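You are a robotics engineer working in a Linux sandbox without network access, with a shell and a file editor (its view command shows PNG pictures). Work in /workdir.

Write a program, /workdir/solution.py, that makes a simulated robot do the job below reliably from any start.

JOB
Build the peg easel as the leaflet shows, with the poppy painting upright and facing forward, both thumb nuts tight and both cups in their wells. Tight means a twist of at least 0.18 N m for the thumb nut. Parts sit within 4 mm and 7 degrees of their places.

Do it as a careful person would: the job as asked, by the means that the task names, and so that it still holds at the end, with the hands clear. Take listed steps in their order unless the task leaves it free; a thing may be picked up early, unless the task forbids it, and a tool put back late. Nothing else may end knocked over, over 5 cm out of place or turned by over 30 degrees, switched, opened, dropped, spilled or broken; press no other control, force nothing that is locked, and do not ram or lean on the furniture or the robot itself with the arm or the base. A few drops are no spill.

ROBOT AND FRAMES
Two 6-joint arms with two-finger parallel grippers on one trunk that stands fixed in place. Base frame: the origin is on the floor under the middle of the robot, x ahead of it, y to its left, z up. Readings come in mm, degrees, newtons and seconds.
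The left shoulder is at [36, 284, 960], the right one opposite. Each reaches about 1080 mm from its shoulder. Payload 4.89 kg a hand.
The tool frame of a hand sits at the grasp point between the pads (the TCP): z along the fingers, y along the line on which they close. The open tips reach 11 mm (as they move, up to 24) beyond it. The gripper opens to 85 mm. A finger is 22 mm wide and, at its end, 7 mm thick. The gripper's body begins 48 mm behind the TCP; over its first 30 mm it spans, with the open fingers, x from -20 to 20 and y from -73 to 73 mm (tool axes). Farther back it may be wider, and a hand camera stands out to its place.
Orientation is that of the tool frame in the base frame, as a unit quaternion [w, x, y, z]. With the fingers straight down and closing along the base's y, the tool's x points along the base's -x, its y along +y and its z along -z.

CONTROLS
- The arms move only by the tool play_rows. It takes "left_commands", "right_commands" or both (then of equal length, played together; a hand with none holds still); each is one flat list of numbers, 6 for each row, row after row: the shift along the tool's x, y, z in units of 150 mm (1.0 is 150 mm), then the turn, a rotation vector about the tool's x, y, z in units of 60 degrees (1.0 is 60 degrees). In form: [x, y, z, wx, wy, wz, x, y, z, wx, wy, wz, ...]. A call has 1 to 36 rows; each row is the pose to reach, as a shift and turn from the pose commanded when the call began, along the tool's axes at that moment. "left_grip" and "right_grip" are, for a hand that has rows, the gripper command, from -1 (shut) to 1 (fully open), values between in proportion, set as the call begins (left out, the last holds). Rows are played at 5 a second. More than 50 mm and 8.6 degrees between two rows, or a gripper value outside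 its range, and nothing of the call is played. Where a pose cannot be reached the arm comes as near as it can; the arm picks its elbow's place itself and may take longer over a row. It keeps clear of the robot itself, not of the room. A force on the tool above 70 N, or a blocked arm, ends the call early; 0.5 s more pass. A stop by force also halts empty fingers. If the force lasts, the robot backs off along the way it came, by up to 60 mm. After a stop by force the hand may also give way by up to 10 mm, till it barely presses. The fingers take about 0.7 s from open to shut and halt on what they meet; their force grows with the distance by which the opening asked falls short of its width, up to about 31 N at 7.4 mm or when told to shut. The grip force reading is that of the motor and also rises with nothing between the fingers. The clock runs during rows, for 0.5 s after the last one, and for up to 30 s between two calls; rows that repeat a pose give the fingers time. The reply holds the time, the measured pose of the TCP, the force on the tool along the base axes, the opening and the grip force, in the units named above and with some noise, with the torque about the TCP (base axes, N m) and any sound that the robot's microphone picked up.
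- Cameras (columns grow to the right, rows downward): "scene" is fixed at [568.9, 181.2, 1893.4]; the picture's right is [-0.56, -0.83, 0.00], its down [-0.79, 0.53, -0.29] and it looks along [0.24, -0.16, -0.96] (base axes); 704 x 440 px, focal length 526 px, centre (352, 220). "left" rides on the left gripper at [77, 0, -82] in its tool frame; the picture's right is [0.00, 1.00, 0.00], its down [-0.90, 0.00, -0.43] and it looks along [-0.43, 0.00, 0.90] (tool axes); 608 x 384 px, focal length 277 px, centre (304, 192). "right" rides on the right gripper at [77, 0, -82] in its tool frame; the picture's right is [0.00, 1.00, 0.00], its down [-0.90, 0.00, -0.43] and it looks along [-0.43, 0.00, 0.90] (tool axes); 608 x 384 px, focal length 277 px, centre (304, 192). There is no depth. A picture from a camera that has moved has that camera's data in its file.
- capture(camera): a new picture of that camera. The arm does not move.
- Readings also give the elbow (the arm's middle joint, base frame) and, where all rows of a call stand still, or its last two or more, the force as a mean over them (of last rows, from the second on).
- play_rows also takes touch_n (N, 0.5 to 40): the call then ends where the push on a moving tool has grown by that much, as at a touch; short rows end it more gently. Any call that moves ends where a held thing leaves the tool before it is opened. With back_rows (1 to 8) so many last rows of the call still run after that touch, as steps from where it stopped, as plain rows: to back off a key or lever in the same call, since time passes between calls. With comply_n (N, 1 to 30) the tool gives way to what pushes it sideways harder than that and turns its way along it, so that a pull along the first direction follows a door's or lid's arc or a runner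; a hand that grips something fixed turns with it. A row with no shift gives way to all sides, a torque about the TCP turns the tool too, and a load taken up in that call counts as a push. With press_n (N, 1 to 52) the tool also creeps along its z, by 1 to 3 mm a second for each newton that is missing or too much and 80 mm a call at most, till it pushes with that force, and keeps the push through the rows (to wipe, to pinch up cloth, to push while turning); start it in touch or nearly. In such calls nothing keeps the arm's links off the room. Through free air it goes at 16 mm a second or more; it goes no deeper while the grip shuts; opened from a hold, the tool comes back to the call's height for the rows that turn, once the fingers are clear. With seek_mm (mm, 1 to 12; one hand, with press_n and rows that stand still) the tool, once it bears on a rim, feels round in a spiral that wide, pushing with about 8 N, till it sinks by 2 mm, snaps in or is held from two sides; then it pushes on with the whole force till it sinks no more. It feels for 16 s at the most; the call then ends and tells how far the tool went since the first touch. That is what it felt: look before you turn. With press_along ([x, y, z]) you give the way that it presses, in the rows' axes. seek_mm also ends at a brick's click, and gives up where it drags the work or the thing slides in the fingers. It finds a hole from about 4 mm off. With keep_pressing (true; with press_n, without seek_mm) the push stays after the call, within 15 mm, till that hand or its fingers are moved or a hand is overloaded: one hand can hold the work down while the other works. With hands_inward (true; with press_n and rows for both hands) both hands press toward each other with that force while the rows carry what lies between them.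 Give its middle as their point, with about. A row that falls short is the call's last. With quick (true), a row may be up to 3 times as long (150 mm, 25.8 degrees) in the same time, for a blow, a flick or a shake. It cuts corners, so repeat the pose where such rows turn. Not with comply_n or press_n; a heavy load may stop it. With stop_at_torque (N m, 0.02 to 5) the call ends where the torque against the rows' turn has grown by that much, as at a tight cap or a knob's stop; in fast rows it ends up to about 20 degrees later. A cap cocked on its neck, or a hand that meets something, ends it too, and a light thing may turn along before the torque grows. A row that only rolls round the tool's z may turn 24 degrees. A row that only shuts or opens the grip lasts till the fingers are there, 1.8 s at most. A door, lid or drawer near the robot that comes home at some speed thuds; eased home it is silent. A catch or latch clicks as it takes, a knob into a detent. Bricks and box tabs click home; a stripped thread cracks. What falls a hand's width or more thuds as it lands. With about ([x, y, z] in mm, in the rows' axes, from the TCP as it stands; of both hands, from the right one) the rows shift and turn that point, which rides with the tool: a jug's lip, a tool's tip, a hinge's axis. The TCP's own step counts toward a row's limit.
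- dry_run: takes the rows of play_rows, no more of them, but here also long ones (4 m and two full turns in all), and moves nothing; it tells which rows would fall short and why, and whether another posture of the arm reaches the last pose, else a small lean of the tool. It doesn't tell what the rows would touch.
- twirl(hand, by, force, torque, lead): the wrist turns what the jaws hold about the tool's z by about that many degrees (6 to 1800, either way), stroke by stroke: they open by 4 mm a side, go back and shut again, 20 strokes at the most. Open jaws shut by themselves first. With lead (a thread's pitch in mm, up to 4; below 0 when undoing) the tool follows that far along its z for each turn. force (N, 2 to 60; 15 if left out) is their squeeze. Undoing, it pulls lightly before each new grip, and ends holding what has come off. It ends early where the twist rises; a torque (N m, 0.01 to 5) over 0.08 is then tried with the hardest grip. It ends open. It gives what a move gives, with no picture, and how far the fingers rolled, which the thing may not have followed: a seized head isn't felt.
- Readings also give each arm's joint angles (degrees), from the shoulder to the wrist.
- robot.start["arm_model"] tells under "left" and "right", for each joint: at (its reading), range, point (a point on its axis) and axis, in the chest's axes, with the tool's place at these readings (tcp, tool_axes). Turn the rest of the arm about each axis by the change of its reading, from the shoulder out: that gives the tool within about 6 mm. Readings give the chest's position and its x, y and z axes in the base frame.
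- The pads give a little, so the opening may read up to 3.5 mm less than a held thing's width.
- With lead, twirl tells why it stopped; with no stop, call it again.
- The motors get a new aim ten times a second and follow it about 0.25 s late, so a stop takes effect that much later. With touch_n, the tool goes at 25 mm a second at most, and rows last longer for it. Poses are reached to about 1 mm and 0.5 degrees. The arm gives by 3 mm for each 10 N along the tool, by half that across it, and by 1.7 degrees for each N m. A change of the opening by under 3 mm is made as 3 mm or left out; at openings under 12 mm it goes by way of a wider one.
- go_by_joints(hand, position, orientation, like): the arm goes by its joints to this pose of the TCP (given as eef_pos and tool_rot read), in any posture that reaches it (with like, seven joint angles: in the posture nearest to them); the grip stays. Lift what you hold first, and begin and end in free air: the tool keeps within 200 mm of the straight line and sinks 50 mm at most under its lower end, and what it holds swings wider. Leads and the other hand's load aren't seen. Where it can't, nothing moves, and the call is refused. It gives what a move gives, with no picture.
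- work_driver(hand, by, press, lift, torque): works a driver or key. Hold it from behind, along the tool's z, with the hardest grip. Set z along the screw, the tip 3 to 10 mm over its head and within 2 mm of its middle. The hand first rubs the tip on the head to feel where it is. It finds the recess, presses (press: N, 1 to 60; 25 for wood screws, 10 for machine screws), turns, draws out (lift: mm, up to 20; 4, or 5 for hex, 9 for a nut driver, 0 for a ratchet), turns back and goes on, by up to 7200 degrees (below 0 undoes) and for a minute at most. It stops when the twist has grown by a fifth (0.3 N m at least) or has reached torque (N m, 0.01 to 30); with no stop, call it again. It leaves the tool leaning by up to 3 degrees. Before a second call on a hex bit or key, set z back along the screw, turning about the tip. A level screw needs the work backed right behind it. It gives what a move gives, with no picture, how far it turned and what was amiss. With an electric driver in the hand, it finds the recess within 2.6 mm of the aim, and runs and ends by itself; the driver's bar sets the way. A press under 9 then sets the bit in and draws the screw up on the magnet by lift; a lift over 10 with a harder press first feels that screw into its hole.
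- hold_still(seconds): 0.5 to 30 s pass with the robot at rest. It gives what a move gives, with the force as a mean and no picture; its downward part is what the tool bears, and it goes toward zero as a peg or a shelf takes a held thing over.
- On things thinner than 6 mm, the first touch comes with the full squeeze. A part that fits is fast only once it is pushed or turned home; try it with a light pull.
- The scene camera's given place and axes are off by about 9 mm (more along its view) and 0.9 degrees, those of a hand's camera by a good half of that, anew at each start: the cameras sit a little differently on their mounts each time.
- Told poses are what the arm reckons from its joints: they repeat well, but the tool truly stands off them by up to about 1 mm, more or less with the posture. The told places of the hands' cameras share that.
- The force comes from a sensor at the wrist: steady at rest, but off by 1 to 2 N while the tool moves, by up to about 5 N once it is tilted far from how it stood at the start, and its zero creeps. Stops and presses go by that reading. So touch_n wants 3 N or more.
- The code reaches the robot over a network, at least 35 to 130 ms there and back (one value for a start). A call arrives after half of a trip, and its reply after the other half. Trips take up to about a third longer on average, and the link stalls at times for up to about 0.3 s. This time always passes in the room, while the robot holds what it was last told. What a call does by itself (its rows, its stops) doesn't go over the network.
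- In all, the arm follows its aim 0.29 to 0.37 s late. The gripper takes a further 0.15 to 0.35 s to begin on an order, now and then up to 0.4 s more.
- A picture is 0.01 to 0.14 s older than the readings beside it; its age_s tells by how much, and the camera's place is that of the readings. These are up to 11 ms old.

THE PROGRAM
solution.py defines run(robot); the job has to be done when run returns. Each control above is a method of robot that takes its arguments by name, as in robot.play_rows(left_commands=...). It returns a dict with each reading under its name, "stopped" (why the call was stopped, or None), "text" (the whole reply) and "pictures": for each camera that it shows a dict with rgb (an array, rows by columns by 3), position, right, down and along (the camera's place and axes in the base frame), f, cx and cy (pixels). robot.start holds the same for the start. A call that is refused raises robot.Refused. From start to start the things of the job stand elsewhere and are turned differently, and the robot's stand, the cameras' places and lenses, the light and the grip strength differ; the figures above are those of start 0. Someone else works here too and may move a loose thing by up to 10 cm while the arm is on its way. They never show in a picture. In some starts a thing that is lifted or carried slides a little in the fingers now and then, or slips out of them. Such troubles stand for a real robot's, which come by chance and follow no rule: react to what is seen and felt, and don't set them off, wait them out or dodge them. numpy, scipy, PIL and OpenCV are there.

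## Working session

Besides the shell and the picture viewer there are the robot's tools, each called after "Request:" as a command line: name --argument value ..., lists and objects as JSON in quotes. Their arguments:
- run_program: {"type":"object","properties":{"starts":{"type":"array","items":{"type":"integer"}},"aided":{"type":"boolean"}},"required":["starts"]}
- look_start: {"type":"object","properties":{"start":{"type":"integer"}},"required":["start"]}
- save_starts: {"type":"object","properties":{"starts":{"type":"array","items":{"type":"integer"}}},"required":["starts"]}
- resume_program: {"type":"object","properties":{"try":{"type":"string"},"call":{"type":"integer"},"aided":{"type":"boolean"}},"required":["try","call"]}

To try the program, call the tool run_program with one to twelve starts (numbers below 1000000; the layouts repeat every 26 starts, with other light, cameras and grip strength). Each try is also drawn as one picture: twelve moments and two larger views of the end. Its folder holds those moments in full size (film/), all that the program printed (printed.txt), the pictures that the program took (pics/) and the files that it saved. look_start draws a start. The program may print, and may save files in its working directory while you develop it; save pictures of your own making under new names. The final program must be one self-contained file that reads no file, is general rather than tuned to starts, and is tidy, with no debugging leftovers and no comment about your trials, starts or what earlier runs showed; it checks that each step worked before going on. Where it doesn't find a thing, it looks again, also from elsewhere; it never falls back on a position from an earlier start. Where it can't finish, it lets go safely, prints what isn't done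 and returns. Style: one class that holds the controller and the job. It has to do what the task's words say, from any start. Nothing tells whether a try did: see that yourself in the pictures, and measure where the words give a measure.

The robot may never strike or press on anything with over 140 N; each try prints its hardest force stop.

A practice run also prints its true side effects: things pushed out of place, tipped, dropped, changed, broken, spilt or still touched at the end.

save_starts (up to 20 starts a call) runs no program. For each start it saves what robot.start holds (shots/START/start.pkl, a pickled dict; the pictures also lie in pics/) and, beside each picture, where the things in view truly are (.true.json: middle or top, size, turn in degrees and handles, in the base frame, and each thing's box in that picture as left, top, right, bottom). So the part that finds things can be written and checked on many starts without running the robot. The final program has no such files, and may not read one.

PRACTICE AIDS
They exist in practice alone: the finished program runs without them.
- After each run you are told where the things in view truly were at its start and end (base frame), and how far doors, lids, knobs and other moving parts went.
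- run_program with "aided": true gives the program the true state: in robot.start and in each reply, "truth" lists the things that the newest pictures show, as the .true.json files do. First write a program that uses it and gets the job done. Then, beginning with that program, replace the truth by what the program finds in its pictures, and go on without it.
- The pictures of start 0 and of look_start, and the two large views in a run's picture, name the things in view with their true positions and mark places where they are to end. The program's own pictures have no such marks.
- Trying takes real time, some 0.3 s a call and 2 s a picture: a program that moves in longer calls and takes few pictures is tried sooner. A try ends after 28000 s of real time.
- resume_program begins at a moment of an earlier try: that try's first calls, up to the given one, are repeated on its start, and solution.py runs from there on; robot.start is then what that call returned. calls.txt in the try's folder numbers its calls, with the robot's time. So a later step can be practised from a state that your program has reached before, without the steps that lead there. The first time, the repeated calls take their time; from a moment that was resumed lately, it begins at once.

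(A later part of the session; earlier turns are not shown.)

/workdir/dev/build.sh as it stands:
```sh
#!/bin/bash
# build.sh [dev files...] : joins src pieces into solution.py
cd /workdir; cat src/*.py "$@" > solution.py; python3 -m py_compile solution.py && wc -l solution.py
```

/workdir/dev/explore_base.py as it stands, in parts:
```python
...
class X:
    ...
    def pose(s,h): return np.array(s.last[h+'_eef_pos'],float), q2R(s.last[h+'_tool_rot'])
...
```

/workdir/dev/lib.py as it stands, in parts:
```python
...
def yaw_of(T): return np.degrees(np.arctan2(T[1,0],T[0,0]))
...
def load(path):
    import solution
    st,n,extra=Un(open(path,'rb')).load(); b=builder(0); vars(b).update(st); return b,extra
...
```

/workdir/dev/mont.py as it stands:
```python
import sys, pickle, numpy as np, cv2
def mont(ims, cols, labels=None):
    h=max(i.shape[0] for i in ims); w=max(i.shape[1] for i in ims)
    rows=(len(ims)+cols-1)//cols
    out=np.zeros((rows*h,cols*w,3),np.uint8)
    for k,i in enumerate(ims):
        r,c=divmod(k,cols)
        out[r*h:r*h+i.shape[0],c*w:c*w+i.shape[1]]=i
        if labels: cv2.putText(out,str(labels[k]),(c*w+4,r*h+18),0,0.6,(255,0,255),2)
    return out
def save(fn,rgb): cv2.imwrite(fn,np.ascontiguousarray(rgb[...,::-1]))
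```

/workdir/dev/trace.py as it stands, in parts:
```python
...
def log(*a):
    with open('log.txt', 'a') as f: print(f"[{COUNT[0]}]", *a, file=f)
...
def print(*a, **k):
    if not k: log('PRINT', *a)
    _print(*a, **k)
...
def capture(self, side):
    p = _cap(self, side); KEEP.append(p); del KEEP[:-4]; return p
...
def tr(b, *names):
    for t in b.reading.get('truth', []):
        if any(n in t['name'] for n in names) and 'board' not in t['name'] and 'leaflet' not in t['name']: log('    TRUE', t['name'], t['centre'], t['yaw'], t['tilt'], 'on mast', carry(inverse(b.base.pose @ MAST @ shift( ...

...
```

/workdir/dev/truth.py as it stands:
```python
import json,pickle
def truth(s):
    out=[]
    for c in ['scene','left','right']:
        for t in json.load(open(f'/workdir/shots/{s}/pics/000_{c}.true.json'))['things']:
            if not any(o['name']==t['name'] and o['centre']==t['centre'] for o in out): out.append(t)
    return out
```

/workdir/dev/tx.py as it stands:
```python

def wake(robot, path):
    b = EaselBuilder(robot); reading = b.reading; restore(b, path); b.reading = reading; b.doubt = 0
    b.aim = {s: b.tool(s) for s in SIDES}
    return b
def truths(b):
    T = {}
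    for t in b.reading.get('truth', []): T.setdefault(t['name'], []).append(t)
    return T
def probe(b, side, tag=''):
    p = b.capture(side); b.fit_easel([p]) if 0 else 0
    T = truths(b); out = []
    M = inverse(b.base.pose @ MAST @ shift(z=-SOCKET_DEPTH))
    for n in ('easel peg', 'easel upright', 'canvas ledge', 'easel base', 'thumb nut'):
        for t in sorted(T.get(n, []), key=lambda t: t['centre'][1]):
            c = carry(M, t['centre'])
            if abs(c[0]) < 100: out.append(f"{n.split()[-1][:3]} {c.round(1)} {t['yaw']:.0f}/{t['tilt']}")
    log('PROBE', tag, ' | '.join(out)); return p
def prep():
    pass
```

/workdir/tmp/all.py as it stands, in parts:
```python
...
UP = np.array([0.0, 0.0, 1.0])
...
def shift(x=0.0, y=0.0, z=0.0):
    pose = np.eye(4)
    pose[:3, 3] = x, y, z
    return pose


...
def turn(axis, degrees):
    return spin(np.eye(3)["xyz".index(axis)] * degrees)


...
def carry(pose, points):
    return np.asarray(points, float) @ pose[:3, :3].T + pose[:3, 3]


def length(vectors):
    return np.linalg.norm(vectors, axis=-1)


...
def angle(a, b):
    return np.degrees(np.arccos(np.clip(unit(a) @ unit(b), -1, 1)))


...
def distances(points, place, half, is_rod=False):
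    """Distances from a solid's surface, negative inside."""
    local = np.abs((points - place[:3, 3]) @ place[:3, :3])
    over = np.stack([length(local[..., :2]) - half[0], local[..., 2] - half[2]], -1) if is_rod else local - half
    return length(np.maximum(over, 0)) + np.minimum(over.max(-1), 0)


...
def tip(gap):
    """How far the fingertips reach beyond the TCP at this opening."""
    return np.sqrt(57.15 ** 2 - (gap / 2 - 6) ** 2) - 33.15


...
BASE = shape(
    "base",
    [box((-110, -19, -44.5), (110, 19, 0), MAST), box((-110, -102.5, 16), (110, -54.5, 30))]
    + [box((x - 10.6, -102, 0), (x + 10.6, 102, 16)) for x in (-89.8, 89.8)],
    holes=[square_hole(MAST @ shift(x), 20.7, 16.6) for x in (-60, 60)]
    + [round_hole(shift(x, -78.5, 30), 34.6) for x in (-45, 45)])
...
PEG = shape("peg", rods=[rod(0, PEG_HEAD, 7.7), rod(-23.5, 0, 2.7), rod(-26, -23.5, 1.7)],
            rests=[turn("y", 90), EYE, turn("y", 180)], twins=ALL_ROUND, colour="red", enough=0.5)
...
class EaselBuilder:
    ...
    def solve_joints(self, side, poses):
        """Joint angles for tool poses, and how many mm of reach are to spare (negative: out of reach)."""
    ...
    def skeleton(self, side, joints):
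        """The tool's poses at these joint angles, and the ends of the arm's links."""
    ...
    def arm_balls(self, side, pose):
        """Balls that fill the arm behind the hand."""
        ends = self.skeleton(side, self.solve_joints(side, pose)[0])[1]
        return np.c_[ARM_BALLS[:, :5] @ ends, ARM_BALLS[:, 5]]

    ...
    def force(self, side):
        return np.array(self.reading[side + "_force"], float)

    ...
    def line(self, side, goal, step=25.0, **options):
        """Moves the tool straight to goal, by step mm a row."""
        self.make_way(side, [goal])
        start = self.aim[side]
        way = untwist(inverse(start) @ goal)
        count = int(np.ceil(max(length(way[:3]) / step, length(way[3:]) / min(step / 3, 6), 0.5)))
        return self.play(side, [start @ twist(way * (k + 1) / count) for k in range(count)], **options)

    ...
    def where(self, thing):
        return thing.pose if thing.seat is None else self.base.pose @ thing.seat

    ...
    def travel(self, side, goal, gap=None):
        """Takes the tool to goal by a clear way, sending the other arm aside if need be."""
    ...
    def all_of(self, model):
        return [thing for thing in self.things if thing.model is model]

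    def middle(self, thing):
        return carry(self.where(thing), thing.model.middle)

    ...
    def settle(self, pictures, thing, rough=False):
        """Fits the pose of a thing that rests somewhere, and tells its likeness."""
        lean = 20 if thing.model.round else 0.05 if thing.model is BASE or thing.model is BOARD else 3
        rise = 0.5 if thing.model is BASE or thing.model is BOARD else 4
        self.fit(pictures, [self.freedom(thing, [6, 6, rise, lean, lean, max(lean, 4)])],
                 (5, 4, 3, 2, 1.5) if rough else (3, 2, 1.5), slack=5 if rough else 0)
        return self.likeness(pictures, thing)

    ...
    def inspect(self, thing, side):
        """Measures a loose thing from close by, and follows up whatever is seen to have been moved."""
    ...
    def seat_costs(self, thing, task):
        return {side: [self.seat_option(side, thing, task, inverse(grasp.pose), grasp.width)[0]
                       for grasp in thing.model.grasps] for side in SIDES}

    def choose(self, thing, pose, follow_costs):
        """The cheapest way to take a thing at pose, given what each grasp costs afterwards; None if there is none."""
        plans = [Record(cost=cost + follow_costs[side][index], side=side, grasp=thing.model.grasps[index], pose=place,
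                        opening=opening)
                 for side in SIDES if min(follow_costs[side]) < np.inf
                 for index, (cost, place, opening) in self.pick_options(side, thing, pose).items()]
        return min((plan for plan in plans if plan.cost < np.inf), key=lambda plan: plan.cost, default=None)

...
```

View /workdir/runs/029_start15/film.png

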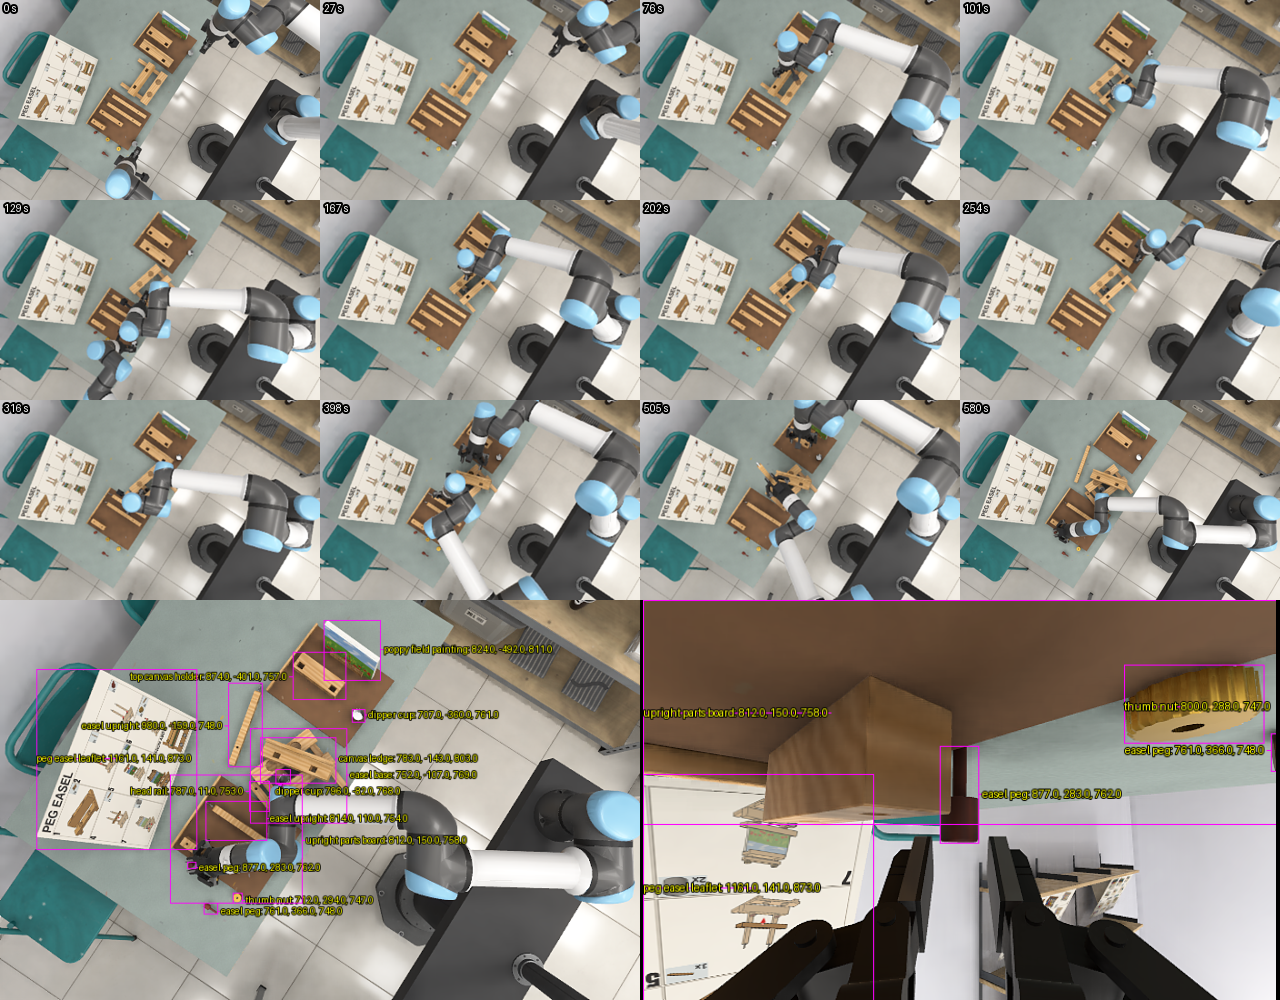

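```bash
cd /workdir; cat > tmp/a.py <<'E'
exec(open('/workdir/dev/lib.py').read())
b,ex=load('runs/028_start15/c0264_drop.pkl')
for t in b.things: print(t.model.name, b.middle(t), yaw_of(t.pose), angle(t.pose[:3,2],UP))
j=np.array([30.8,86.6,23.4,165.9,78.8,-8.1])
P,E=b.skeleton('right',j); print(P[:3,3],E)
B=b.arm_balls('right',P); print(B)
base=shift(752,-107,740)@turn('z',71)
for pl,h,r in BASE.solids: print((distances(B[:,:3],base@pl,h,r)-B[:,3]).min())
P2=shift(0,0,-18)@P; B=b.arm_balls('right',P2);print(b.solve_joints('right',P2)); print(B[-8:])
for pl,h,r in BASE.solids: print((distances(B[:,:3],b.base.pose@pl,h,r)-B[:,3]).min())
E
OMP_NUM_THREADS=1 python3 tmp/a.py
```

```text
base [ 731.57 -121.51  769.26] 75.10038209117765 0.1544634355242026
parts board [810.94 144.29 748.61] 0.009643283337310071 0.12638815511706392
parts board [ 829.85 -398.88  749.03] -3.5853035654494247 0.1675343215839914
ledge [ 763. -155.  803.] 13.999999999999998 15.999999999999995
holder [ 874.74 -402.32  757.75] -3.5424671247545034 0.13551168681436251
painting [ 823.6  -493.51  810.65] 176.3824292322742 0.09884565340939722
upright [749.45 -68.79 748.  ] 0.0 89.99999999999999
upright [813.64 104.36 753.71] -90.017554181159 89.92290159990658
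rail [782.  -1. 752.] -9.999999999999998 8.999999999999984
peg block [891.1  234.35 760.93] 179.9749649926639 0.21710844319788603
cup [772.49 -92.42 768.15] 149.8952705784371 47.948274042741076
cup [ 707. -360.  761.] -109.0 0.0
nut [797.9  282.61 747.83] -31.364720789668837 4.660858587986037
nut [714.72 293.09 747.77] -148.9515966418672 21.435942891266045
peg [878.23 282.86 761.84] 16.06089420509143 1.3231645839038422
peg [761.22 365.09 748.18] 84.11320593827234 88.81872841566378
rack [ 823.66 -493.44  755.65] 176.3824292322742 0.09884565340939722
[865.13 270.67 800.8 ] [[  60.   -420.    960.  ]
 [ 424.4  -202.78  985.2 ]
 [ 740.76  -14.18  851.15]
 [ 672.16  100.9   851.15]
 [ 720.3   129.6   933.93]]
[[ 100.71 -239.75  967.56   70.  ]
 [ 173.59 -196.3   972.6    70.  ]
 [ 246.47 -152.86  977.64   70.  ]
 [ 301.13 -120.27  981.42   70.  ]
 [ 355.79  -87.69  985.2    70.  ]
 [ 424.4  -202.78  985.2    62.  ]
 [ 459.55 -181.82  970.31   60.22]
 [ 494.7  -160.87  955.41   58.44]
 [ 529.85 -139.91  940.52   56.67]
 [ 565.   -118.96  925.62   54.89]
 [ 600.16  -98.    910.73   53.11]
 [ 635.31  -77.05  895.83   51.33]
 [ 670.46  -56.09  880.94   49.56]
 [ 705.61  -35.14  866.04   47.78]
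 [ 740.76  -14.18  851.15   46.  ]
 [ 754.48  -37.2   851.15   50.  ]
 [ 720.18   20.34  851.15   50.  ]
 [ 696.17   60.62  851.15   50.  ]
 [ 672.16  100.9   851.15   50.  ]
 [ 660.12   93.73  830.45   48.  ]
 [ 696.23  115.25  892.54   48.  ]]
6.122732789672085
60.414862717923086
105.876805698927
45.636688802480606
(array([ 30.8 ,  88.79,  21.49, 166.18,  78.8 ,  -8.1 ]), array(11.3))
[[705.67 -35.1  848.24  47.78]
 [740.76 -14.18 833.15  46.  ]
 [754.48 -37.2  833.15  50.  ]
 [720.18  20.34 833.15  50.  ]
 [696.17  60.62 833.15  50.  ]
 [672.16 100.9  833.15  50.  ]
 [660.12  93.73 812.45  48.  ]
 [696.23 115.25 874.54  48.  ]]
-15.278408314782624
33.15830554115526
103.71070613824199
27.529253995901954
```

View /workdir/runs/029_start15/pics/326_left.png

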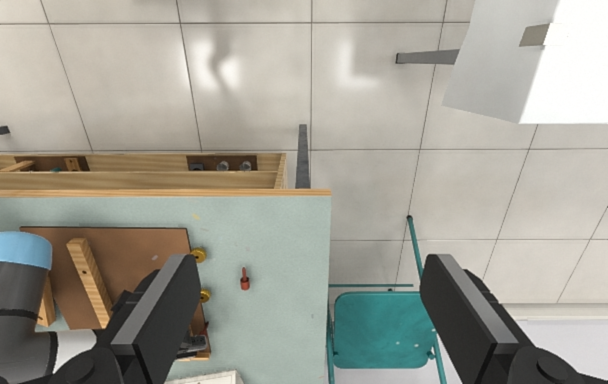

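```bash
cd /workdir; for p in "9 399" "13 189" "17 405"; do set -- $p; echo "--- $1"; awk -v n=$2 '{k=substr($1,2)+0; if(k>=n-16 && k<=n+22) print}' runs/028_start$1/log.txt | cut -c1-260; done; grep -n -B6 "no plan" runs/028_start13/log.txt | cut -c1-220
```

```text
--- 9
[389] inspect left peg [891.21 247.87 753.93] yaw 93.0 tilt 90.0 like 0.82 3
[389] grasp left peg cost 3.7 open 58 tip [ 5.    2.24 -4.  ] z [-0.34  0.94 -0.  ] x [-0.94 -0.34  0.  ] 
[396]     l  {'touch_n': 6} pos [892.9 243.4 775.6] F [-0.4 -0.9  0.7] T [ 0.12 -0.08 -0.02] gap 58.3  
[397]     l  {'left_grip': -1.0} pos [892.9 243.4 775.6] F [-0.5 -0.9  0.7] T [ 0.11 -0.09 -0.03] gap 0.0  
[399] SETBACK in grasp : the fingers missed the peg
[399] SKIP the fingers missed the peg
[399] === test holder
[404] inspect right holder [ 835.96 -341.64  757.76] yaw -0.6 tilt 0.3 like 0.94 2
[404] grasp right holder cost 1.3 open 68 tip [0. 0. 3.] z [ 0.  0. -1.] x [-1.  0. -0.] 
[410]     r  {'touch_n': 6} pos [ 836.4 -341.8  770. ] F [0.2 0.2 0.8] T [-0.04  0.04  0.03] gap 68.3  
[411]     r  {'right_grip': -1.0} pos [ 836.4 -341.8  770.2] F [-0.4  0.6  0.7] T [-0.08 -0.06  0.02] gap 54.0  
[413]   grip like 0.7 change [ 0.17 -0.07  1.39 -0.35 -0.16  0.05]
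[414] DROP holder at [ 726.8  -107.32  999.7 ] row 14 of 19
[415]     r  {'right_grip': 0.6} pos [ 665.8  -50.6 1069.3] F [ 1.2 -0.2 -0.3] T [ 0.01  0.16 -0.01] gap 68.3  heard: thud, thud {'heard': 'thud, thud'}
[416]     r  {'right_grip': -1.0} pos [ 665.9  -50.5 1069.2] F [1.  0.2 0.1] T [-0.04  0.16 -0.02] gap 0.0  
[416] SETBACK in travel : dropped on purpose
--- 13
[175] === test peg
[183] inspect left peg [707.99 474.02 753.74] yaw -9.0 tilt 90.3 like 0.85 3
[183] grasp left peg cost 2.8 open 30 tip [-1.35  0.    3.5 ] z [-0.91  0.   -0.42] x [ 0.42  0.   -0.91] 
[188]     l  {'touch_n': 6} pos [698.1 457.2 775.9] F [-0.1  1.1  0.3] T [-0.12  0.01 -0.08] gap 30.0 stopped in row 6 (left hand): TOUCH 
[189] SETBACK in grasp : the fingers met something on their way to the peg
[189] SKIP the fingers met something on their way to the peg
[189] === test rail
[194] inspect left rail [849.29 365.23 753.74] yaw 180.0 tilt 1.6 like 0.96 2
[194] grasp left rail cost 1.4 open 38 tip [0.  0.  2.5] z [ 0.  0. -1.] x [-1.  0. -0.] 
[200]     l  {'touch_n': 6} pos [850.1 365.2 772.1] F [ 0.1  0.8 -0.2] T [-0.12  0.01  0.  ] gap 38.0  
[201]     l  {'left_grip': -1.0} pos [850.  365.2 772.3] F [0.5 0.2 0.3] T [-0.02  0.04  0.01] gap 24.0  
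[203]   grip like 0.82 change [ 0.22 -0.05  0.69 -0.27 -0.38 -0.03]
[204] DROP rail at [811.38 255.89 886.64] row 7 of 20
[205]     l  {'left_grip': -0.11} pos [744.7 159.4 992.7] F [ 0.3  1.2 -0.3] T [-0.15  0.04 -0.04] gap 38.0  heard: thud {'heard': 'thud'}
[206]     l  {'left_grip': -1.0} pos [744.7 159.2 993. ] F [ 0.3  0.6 -0.5] T [-0.06  0.03 -0.03] gap 0.0  
[206] SETBACK in travel : dropped on purpose
--- 17
[391] === test peg
[399] inspect left peg [768.92 280.58 753.81] yaw -106.0 tilt 90.4 like 0.84 3
[399] grasp left peg cost 3.1 open 30 tip [-4.09  0.    3.5 ] z [-0.98  0.   -0.17] x [ 0.17  0.   -0.98] 
[404]     l  {'touch_n': 6} pos [763.6 292.7 775.6] F [ 0.6 -0.9  0.4] T [ 0.12  0.09 -0.04] gap 30.5 stopped in row 6 (left hand): TOUCH 
[405] SETBACK in grasp : the fingers met something on their way to the peg
[405] SKIP the fingers met something on their way to the peg
[405] === test ledge
[409] FIND AGAIN cup [ 802. -406.  763.] yaw 9.0 tilt 87.0
[416] survey; known ['base', 'parts board', 'parts board', 'ledge', 'holder', 'painting', 'upright', 'upright', 'rail', 'peg block', 'cup', 'cup', 'nut', 'nut', 'peg', 'peg', 'rack']
53-[205]     l  {'left_grip': -0.11} pos [744.7 159.4 992.7] F [ 0.3  1.2 -0.3] T [-0.15  0.04 -0.04] gap 38.0  heard: thud {'heard': 'thud'}
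54-[206]     l  {'left_grip': -1.0} pos [744.7 159.2 993. ] F [ 0.3  0.6 -0.5] T [-0.06  0.03 -0.03] gap 0.0  
55-[206] SETBACK in travel : dropped on purpose
56-[215] LANDED rail ([808.0, 257.0, 770.0], -21.0, 0) from [746.81 159.95 750.  ]
57-[223] === test upright
58-[228] inspect left upright [812.44 249.34 754.43] yaw -90.1 tilt 89.8 like 0.87 2
59:[228] no plan
```

```bash
cd /workdir; ls runs/028_start9/pics | grep png | tail -60 | tr '\n' ' '; ls runs/028_start9/*.jpg | tail -8; sed -n 385,400p runs/028_start9/calls.txt;  sed -n 180,192p runs/028_start13/calls.txt; grep -E "^\[(17[0-9]|18[0-9])\]" runs/028_start13/log.txt | cut -c1-250
```

```text
315_right.png 318_right.png 320_right.png 323_left.png 326_left.png 328_left.png 331_left.png 336_left.png 344_left.png 346_left.png 348_left.png 350_left.png 353_left.png 356_left.png 359_left.png 362_left.png 364_left.png 367_left.png 372_left.png 379_left.png 382_left.png 384_left.png 386_left.png 389_left.png 391_left.png 393_left.png 396_left.png 398_left.png 402_left.png 407_left.png 414_left.png 416_left.png 418_left.png 420_left.png 422_left.png 426_left.png 428_left.png 432_left.png 434_left.png 439_left.png 447_right.png 450_right.png 454_right.png 459_right.png 466_right.png 470_right.png 472_right.png 474_right.png 477_right.png 479_right.png 482_right.png 485_right.png 488_right.png 493_right.png 501_right.png 503_right.png 505_right.png 507_right.png 510_right.png 512_right.png runs/028_start9/o0330_grip.jpg
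runs/028_start9/o0355_inspect_peg.jpg
runs/028_start9/o0363_grip.jpg
runs/028_start9/o0389_inspect_peg.jpg
runs/028_start9/o0404_inspect_holder.jpg
runs/028_start9/o0413_grip.jpg
runs/028_start9/o0438_inspect_painting.jpg
runs/028_start9/o0446_grip.jpg
385 749.6 s play_rows
386 750.5 s play_rows
387 750.6 s capture
388 755.0 s play_rows
389 755.1 s capture
390 760.5 s play_rows
391 764.2 s play_rows
392 767.7 s play_rows
393 770.8 s play_rows
394 770.9 s capture
395 772.0 s play_rows
396 773.9 s play_rows
397 776.0 s play_rows
398 778.5 s play_rows
399 780.2 s play_rows
400 782.2 s play_rows
180 358.1 s capture
181 362.1 s play_rows
182 364.0 s play_rows
183 364.1 s capture
184 369.3 s play_rows
185 371.8 s play_rows
186 371.8 s capture
187 373.2 s play_rows
188 375.3 s play_rows
189 376.6 s play_rows
190 378.8 s play_rows
191 380.6 s play_rows
192 380.7 s capture
[175] === test peg
[183] inspect left peg [707.99 474.02 753.74] yaw -9.0 tilt 90.3 like 0.85 3
[183] grasp left peg cost 2.8 open 30 tip [-1.35  0.    3.5 ] z [-0.91  0.   -0.42] x [ 0.42  0.   -0.91] 
[188]     l  {'touch_n': 6} pos [698.1 457.2 775.9] F [-0.1  1.1  0.3] T [-0.12  0.01 -0.08] gap 30.0 stopped in row 6 (left hand): TOUCH 
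[189] SETBACK in grasp : the fingers met something on their way to the peg
[189] SKIP the fingers met something on their way to the peg
[189] === test rail
```

```bash
cd /workdir; cat > tmp/a.py <<'E'
import cv2,numpy as np,glob
r=lambda p: cv2.imread(p)
a=r('runs/028_start9/o0389_inspect_peg.jpg'); a=cv2.resize(a,None,fx=.5,fy=.5)
fs=sorted(glob.glob('runs/028_start13/pics/*.png')); print([f[-14:] for f in fs if 195<int(f.split('/')[-1][:3])<225])
fs=sorted(glob.glob('runs/028_start17/pics/*.png')); print([f[-14:] for f in fs if 435<int(f.split('/')[-1][:3])<475])
b=cv2.resize(r('runs/028_start13/o0183_inspect_peg.jpg'),None,fx=.5,fy=.5); c=cv2.resize(r('runs/028_start17/o0399_inspect_peg.jpg'),None,fx=.5,fy=.5)
cv2.imwrite('tmp/v.png',np.vstack([a,b,c]))
E
python3 tmp/a.py
```

```text
['s/196_left.png', 's/198_left.png', 's/200_left.png', 's/204_left.png', 's/207_left.png', 's/209_left.png', 's/212_left.png', 's/216_left.png', 's/219_left.png']
['s/436_left.png', 's/438_left.png', 's/440_left.png', 's/444_left.png', 's/447_left.png', 's/450_left.png', '/455_right.png', '/457_right.png', '/459_right.png', '/461_right.png', '/464_right.png', 's/470_left.png', 's/472_left.png']
```

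View /workdir/tmp/v.png

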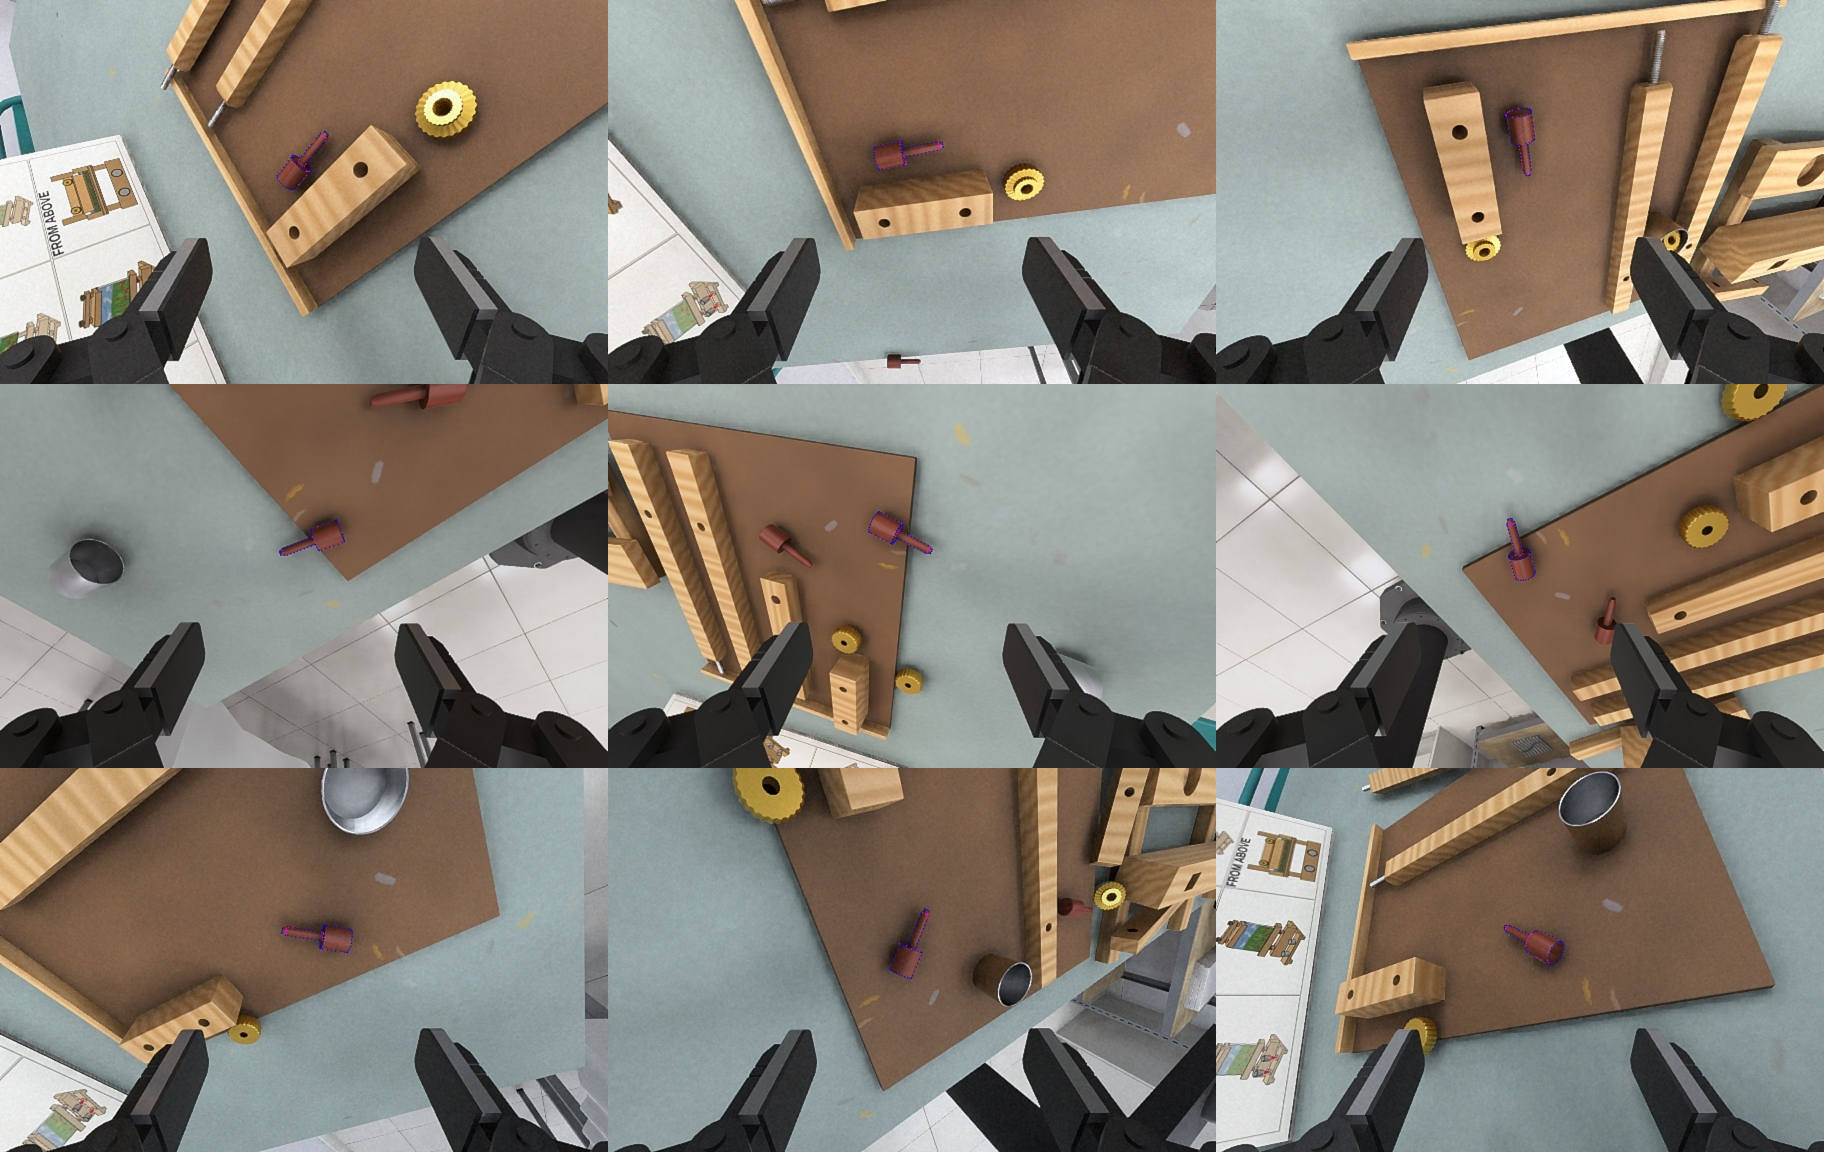

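```bash
cd /workdir; ls runs/028_start13/*.pkl runs/028_start17/*.pkl; cat > dev/t1.py <<'E'

def run(robot):
    b = wake(robot, '/workdir/runs/028_start13/c0175_drop.pkl')
    task = b.tasks[2]; thing = min(b.all_of(PEG), key=lambda t: length(b.middle(t) - [708, 474, 753]))
    pictures = b.inspect(thing, 'left')
    plan = b.choose(thing, thing.pose, b.seat_costs(thing, task))
    side, grasp = plan.side, plan.grasp
    thing.pose = plan.pose
    log('plan tool', (plan.pose @ grasp.pose)[:3, 3], thing.pose[:3])
    b.travel(side, plan.pose @ grasp.pose @ shift(z=-60), gap=plan.opening)
    picture = b.capture(side); tr(b, 'peg')
    b.settle(pictures + [picture], thing)
    tool = b.where(thing) @ grasp.pose
    log('tool', tool[:3], b.middle(thing), 'corners', carry(tool, [[x, y, tip(30)] for x in (-11, 11) for y in (-15, 15, -22, 22)])[:, 2])
    b.line(side, tool @ shift(z=-26))
    for h in (-8, -5, -3, -2, -1, 0, 1, 2):
        b.line(side, tool @ shift(z=h), step=5); log(h, b.tool(side)[:3, 3], b.force(side))
E
dev/build.sh dev/trace.py dev/tx.py dev/t1.py
```

```text
runs/028_start13/c0028_move.pkl
runs/028_start13/c0028_stock.pkl
runs/028_start13/c0090_drop.pkl
runs/028_start13/c0136_drop.pkl
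runs/028_start13/c0175_drop.pkl
runs/028_start13/c0223_drop.pkl
runs/028_start13/c0331_drop.pkl
runs/028_start13/c0365_drop.pkl
runs/028_start13/c0433_drop.pkl
runs/028_start17/c0027_move.pkl
runs/028_start17/c0027_stock.pkl
runs/028_start17/c0088_drop.pkl
runs/028_start17/c0127_drop.pkl
runs/028_start17/c0174_drop.pkl
runs/028_start17/c0208_drop.pkl
runs/028_start17/c0244_drop.pkl
runs/028_start17/c0275_drop.pkl
runs/028_start17/c0391_drop.pkl
runs/028_start17/c0507_drop.pkl
2310 solution.py
```

Request:
resume_program --try "028_start13" --call 175 --aided true

```text
start 13: the program ran to its end; ended at 383 s after 21 calls; force stops 0; side effects: none; picture: runs/030_start13/film.png
truly, at the start (base frame, mm): easel base middle [830.0, 65.0, 770.0], turned -85.0 degrees; easel upright middle [813.0, 305.0, 754.0], turned -90.0 degrees; easel peg middle [732.0, 390.0, 754.0], turned -36.0 degrees; dipper cup middle [649.0, 430.0, 759.0], turned 38.0 degrees; easel upright middle [813.0, 249.0, 754.0], turned -90.0 degrees; easel peg middle [710.0, 473.0, 754.0], turned -17.0 degrees; dipper cup middle [661.0, -168.0, 761.0], turned -178.0 degrees; canvas ledge middle [804.0, -114.0, 760.0], turned -1.0 degrees; poppy field painting middle [800.0, -298.0, 811.0], turned 179.0 degrees; top canvas holder middle [847.0, -205.0, 757.0], turned -1.0 degrees; head rail middle [850.0, 365.0, 754.0], turned 0.0 degrees; thumb nut middle [820.0, 429.0, 753.0], turned -176.0 degrees; thumb nut middle [858.0, 491.0, 747.0], turned 138.0 degrees; upright parts board middle [810.0, 345.0, 758.0], turned -90.0 degrees; ledge parts board middle [802.0, -203.0, 753.0], turned -91.0 degrees
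truly, at the end (base frame, mm): easel base middle [731.0, 92.0, 770.0], turned 98.0 degrees; easel upright middle [813.0, 305.0, 754.0], turned -90.0 degrees; easel peg middle [740.0, 380.0, 754.0], turned -30.0 degrees; dipper cup middle [793.0, 609.0, 757.0], turned -10.0 degrees; easel upright middle [813.0, 249.0, 754.0], turned -90.0 degrees; easel peg middle [709.0, 473.0, 754.0], turned -17.0 degrees; dipper cup middle [850.0, -159.0, 763.0], turned 90.0 degrees; canvas ledge middle [804.0, -114.0, 760.0], turned -1.0 degrees; poppy field painting middle [800.0, -298.0, 811.0], turned 179.0 degrees; top canvas holder middle [847.0, -205.0, 757.0], turned -1.0 degrees; head rail middle [850.0, 365.0, 754.0], turned 0.0 degrees; thumb nut middle [820.0, 429.0, 753.0], turned -176.0 degrees; thumb nut middle [858.0, 491.0, 747.0], turned 138.0 degrees; upright parts board middle [810.0, 345.0, 758.0], turned -90.0 degrees
```

```bash
cd /workdir; cat runs/030_start13/log.txt | cut -c1-250
```

```text
[183] inspect left peg [707.91 474.2  753.57] yaw 161.7 tilt 90.3 like 0.85 3
[183] plan tool [704.34 474.81 775.28] [[ -0.87  -0.4   -0.28 706.7 ]
 [  0.25   0.12  -0.96 470.08]
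 [  0.42  -0.91  -0.01 753.54]]
[187]     TRUE easel peg [740.0, 380.0, 754.0] -30.0 90 on mast [283.3 -55.7 -17.9]
[187]     TRUE easel peg [709.0, 473.0, 754.0] -17.0 90 on mast [379.8 -38.7 -14.3]
[187] tool [[ -0.96   0.28   0.01 702.47]
 [  0.28   0.96   0.   475.36]
 [ -0.01   0.01  -1.   774.92]] [707.96 474.19 753.64] corners [751.61 751.81 751.56 751.85 751.47 751.67 751.42 751.71]
[189] -8 [702.8 474.8 782.9] [0.6 1.3 0.5]
[190] -5 [703.  474.8 780. ] [0.5 0.8 0. ]
[191] -3 [702.8 474.9 778. ] [0.6 0.7 0.1]
[192] -2 [702.9 474.8 777.1] [0.7 0.9 0.2]
[193] -1 [702.8 474.8 775.8] [0.6 0.5 0.2]
[194] 0 [702.8 474.8 774.9] [0.8 0.4 0.5]
[195] 1 [702.9 474.7 773.8] [0.2 0.4 0.4]
[196] 2 [702.9 474.8 772.9] [0.6 0.7 0.5]
```

```bash
cd /workdir; cat > dev/t1.py <<'E'

def run(robot):
    b = EaselBuilder(robot); side = 'left'
    tool = b.tool(side) @ shift(z=26)
    log('tool', tool[:3], 'corners', carry(tool, [[x, y, tip(30)] for x in (-11, 11) for y in (-15, 15, -22, 22)])[:, 2], b.force(side))
    for h in (-8, -5, -3, -2, -1, 0, 1, 2):
        b.line(side, tool @ shift(z=h), step=5); log(h, b.tool(side)[:3, 3], b.force(side))
    b.capture(side)
E
dev/build.sh dev/trace.py dev/tx.py dev/t1.py
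```

```text
2301 solution.py
```

Request:
resume_program --try "028_start13" --call 187 --aided true

```text
start 13: the program ran to its end; ended at 381 s after 9 calls; force stops 0; side effects: ez board1 is still touched; picture: runs/031_start13/film.png
truly, at the start (base frame, mm): easel base middle [830.0, 65.0, 770.0], turned -85.0 degrees; easel upright middle [813.0, 305.0, 754.0], turned -90.0 degrees; easel peg middle [732.0, 390.0, 754.0], turned -36.0 degrees; dipper cup middle [649.0, 430.0, 759.0], turned 38.0 degrees; easel upright middle [813.0, 249.0, 754.0], turned -90.0 degrees; easel peg middle [710.0, 473.0, 754.0], turned -17.0 degrees; dipper cup middle [661.0, -168.0, 761.0], turned -178.0 degrees; canvas ledge middle [804.0, -114.0, 760.0], turned -1.0 degrees; poppy field painting middle [800.0, -298.0, 811.0], turned 179.0 degrees; top canvas holder middle [847.0, -205.0, 757.0], turned -1.0 degrees; head rail middle [850.0, 365.0, 754.0], turned 0.0 degrees; thumb nut middle [820.0, 429.0, 753.0], turned -176.0 degrees; thumb nut middle [858.0, 491.0, 747.0], turned 138.0 degrees; upright parts board middle [810.0, 345.0, 758.0], turned -90.0 degrees; ledge parts board middle [802.0, -203.0, 753.0], turned -91.0 degrees
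truly, at the end (base frame, mm): easel base middle [731.0, 92.0, 770.0], turned 98.0 degrees; easel upright middle [813.0, 305.0, 754.0], turned -90.0 degrees; easel peg middle [740.0, 381.0, 754.0], turned -30.0 degrees; dipper cup middle [793.0, 609.0, 757.0], turned -10.0 degrees; easel upright middle [813.0, 249.0, 754.0], turned -90.0 degrees; easel peg middle [709.0, 474.0, 754.0], turned -17.0 degrees; dipper cup middle [850.0, -159.0, 763.0], turned 90.0 degrees; canvas ledge middle [804.0, -114.0, 760.0], turned -1.0 degrees; poppy field painting middle [800.0, -298.0, 811.0], turned 179.0 degrees; top canvas holder middle [847.0, -205.0, 757.0], turned -1.0 degrees; head rail middle [850.0, 365.0, 754.0], turned 0.0 degrees; thumb nut middle [820.0, 429.0, 753.0], turned -176.0 degrees; thumb nut middle [858.0, 491.0, 747.0], turned 138.0 degrees; upright parts board middle [810.0, 345.0, 758.0], turned -90.0 degrees
```

Request:
resume_program --try "028_start17" --call 403 --aided true

```text
start 17: the program ran to its end; ended at 829 s after 9 calls; force stops 0; side effects: ez board1 is still touched; picture: runs/032_start17/film.png
truly, at the start (base frame, mm): easel base middle [779.0, -72.0, 770.0], turned -93.0 degrees; easel upright middle [813.0, 155.0, 754.0], turned -90.0 degrees; easel peg middle [686.0, 268.0, 754.0], turned -18.0 degrees; dipper cup middle [705.0, 220.0, 761.0], turned -90.0 degrees; easel upright middle [813.0, 99.0, 754.0], turned -90.0 degrees; easel peg middle [771.0, 278.0, 754.0], turned -131.0 degrees; dipper cup middle [685.0, -361.0, 761.0], turned -54.0 degrees; canvas ledge middle [740.0, -248.0, 760.0], turned 172.0 degrees; poppy field painting middle [810.0, -450.0, 811.0], turned -180.0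 degrees; top canvas holder middle [809.0, -340.0, 757.0], turned 3.0 degrees; head rail middle [850.0, 215.0, 754.0], turned 0.0 degrees; thumb nut middle [679.0, 339.0, 747.0], turned -85.0 degrees; thumb nut middle [865.0, 340.0, 747.0], turned -43.0 degrees; ledge parts board middle [810.0, -355.0, 753.0], turned -90.0 degrees; upright parts board middle [810.0, 195.0, 758.0], turned -90.0 degrees
truly, at the end (base frame, mm): easel base middle [729.0, -63.0, 770.0], turned 80.0 degrees; easel upright middle [814.0, 161.0, 754.0], turned -90.0 degrees; easel peg middle [731.0, 110.0, 754.0], turned -23.0 degrees; dipper cup middle [713.0, 219.0, 761.0], turned -94.0 degrees; easel upright middle [885.0, 24.0, 751.0], turned 67.0 degrees; easel peg middle [769.0, 281.0, 754.0], turned -131.0 degrees; dipper cup middle [802.0, -406.0, 763.0], turned 9.0 degrees; canvas ledge middle [740.0, -248.0, 760.0], turned 172.0 degrees; poppy field painting middle [810.0, -450.0, 811.0], turned 180.0 degrees; top canvas holder middle [809.0, -340.0, 757.0], turned 3.0 degrees; head rail middle [680.0, -15.0, 763.0], turned -90.0 degrees; thumb nut middle [728.0, 63.0, 755.0], turned 32.0 degrees; thumb nut middle [862.0, 329.0, 753.0], turned -53.0 degrees; upright parts board middle [811.0, 201.0, 758.0], turned -90.0 degrees; ledge parts board middle [810.0, -355.0, 753.0], turned -90.0 degrees; peg easel leaflet middle [1161.0, 203.0, 873.0], turned -83.0 degrees
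```

```bash
cd /workdir; cat runs/031_start13/log.txt runs/032_start17/log.txt | cut -c1-250
```

```text
[0] tool [[  0.14   0.92   0.35 697.72]
 [  0.9   -0.27   0.33 456.99]
 [  0.4    0.27  -0.87 773.79]] corners [744.92 753.13 743.   755.05 753.78 762.   751.87 763.92] [-0.4  1.  -0.2]
[1] -8 [695.3 454.6 780.7] [-0.4  1.4 -0.1]
[2] -5 [696.3 455.  777.6] [-0.6  1.2  0.2]
[3] -3 [696.9 456.6 776. ] [-0.2  1.5 -0.1]
[4] -2 [697.  456.6 775.8] [-0.3  1.2  0.3]
[5] -1 [697.3 456.6 775.7] [-2.   0.1  2.9]
[6] 0 [697.4 456.5 775.8] [-3.6  0.1  5.1]
[7]   SHORT left [698.07 457.32 772.92] (np.float64(3.093626068914529), np.float64(0.31980481466413113))
[7] 1 [697.2 456.6 775.8] [-2.6 -2.   7. ]
[8]   SHORT left [698.43 457.66 772.05] (np.float64(3.8209773288456064), np.float64(0.4051651581243188))
[8] 2 [697.7 456.8 775.7] [-4.4 -2.3  9.8]
[0] tool [[  0.78  -0.63  -0.02 763.52]
 [ -0.6   -0.74  -0.31 291.45]
 [  0.18   0.25  -0.95 772.55]] corners [744.68 752.15 742.94 753.89 748.61 756.08 746.87 757.82] [ 0.5 -0.7 -0.7]
[1] -8 [764.  294.1 780. ] [ 0.3 -0.5 -0.2]
[2] -5 [763.1 293.5 777. ] [ 0.3 -0.1 -0.4]
[3] -3 [763.9 292.6 775.6] [ 0.8 -0.9  1. ]
[4] -2 [763.9 292.7 775.6] [ 0.2 -1.   2.9]
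[5] -1 [763.7 292.5 775.5] [1.2 0.3 4.8]
[6]   SHORT left [763.52 291.45 772.55] (np.float64(3.136674683985829), np.float64(0.428679707479549))
[6] 0 [763.7 292.5 775.5] [1.4 0.1 6.8]
[7]   SHORT left [763.5  291.14 771.6 ] (np.float64(4.0259226922644835), np.float64(0.4839622831653792))
[7] 1 [764.2 292.8 775.2] [-0.6  3.1  8.1]
[8]   SHORT left [763.48 290.84 770.65] (np.float64(4.919709093434896), np.float64(0.5946048322691417))
[8] 2 [764.2 292.8 775.1] [-0.6  2.8  7.9]
```

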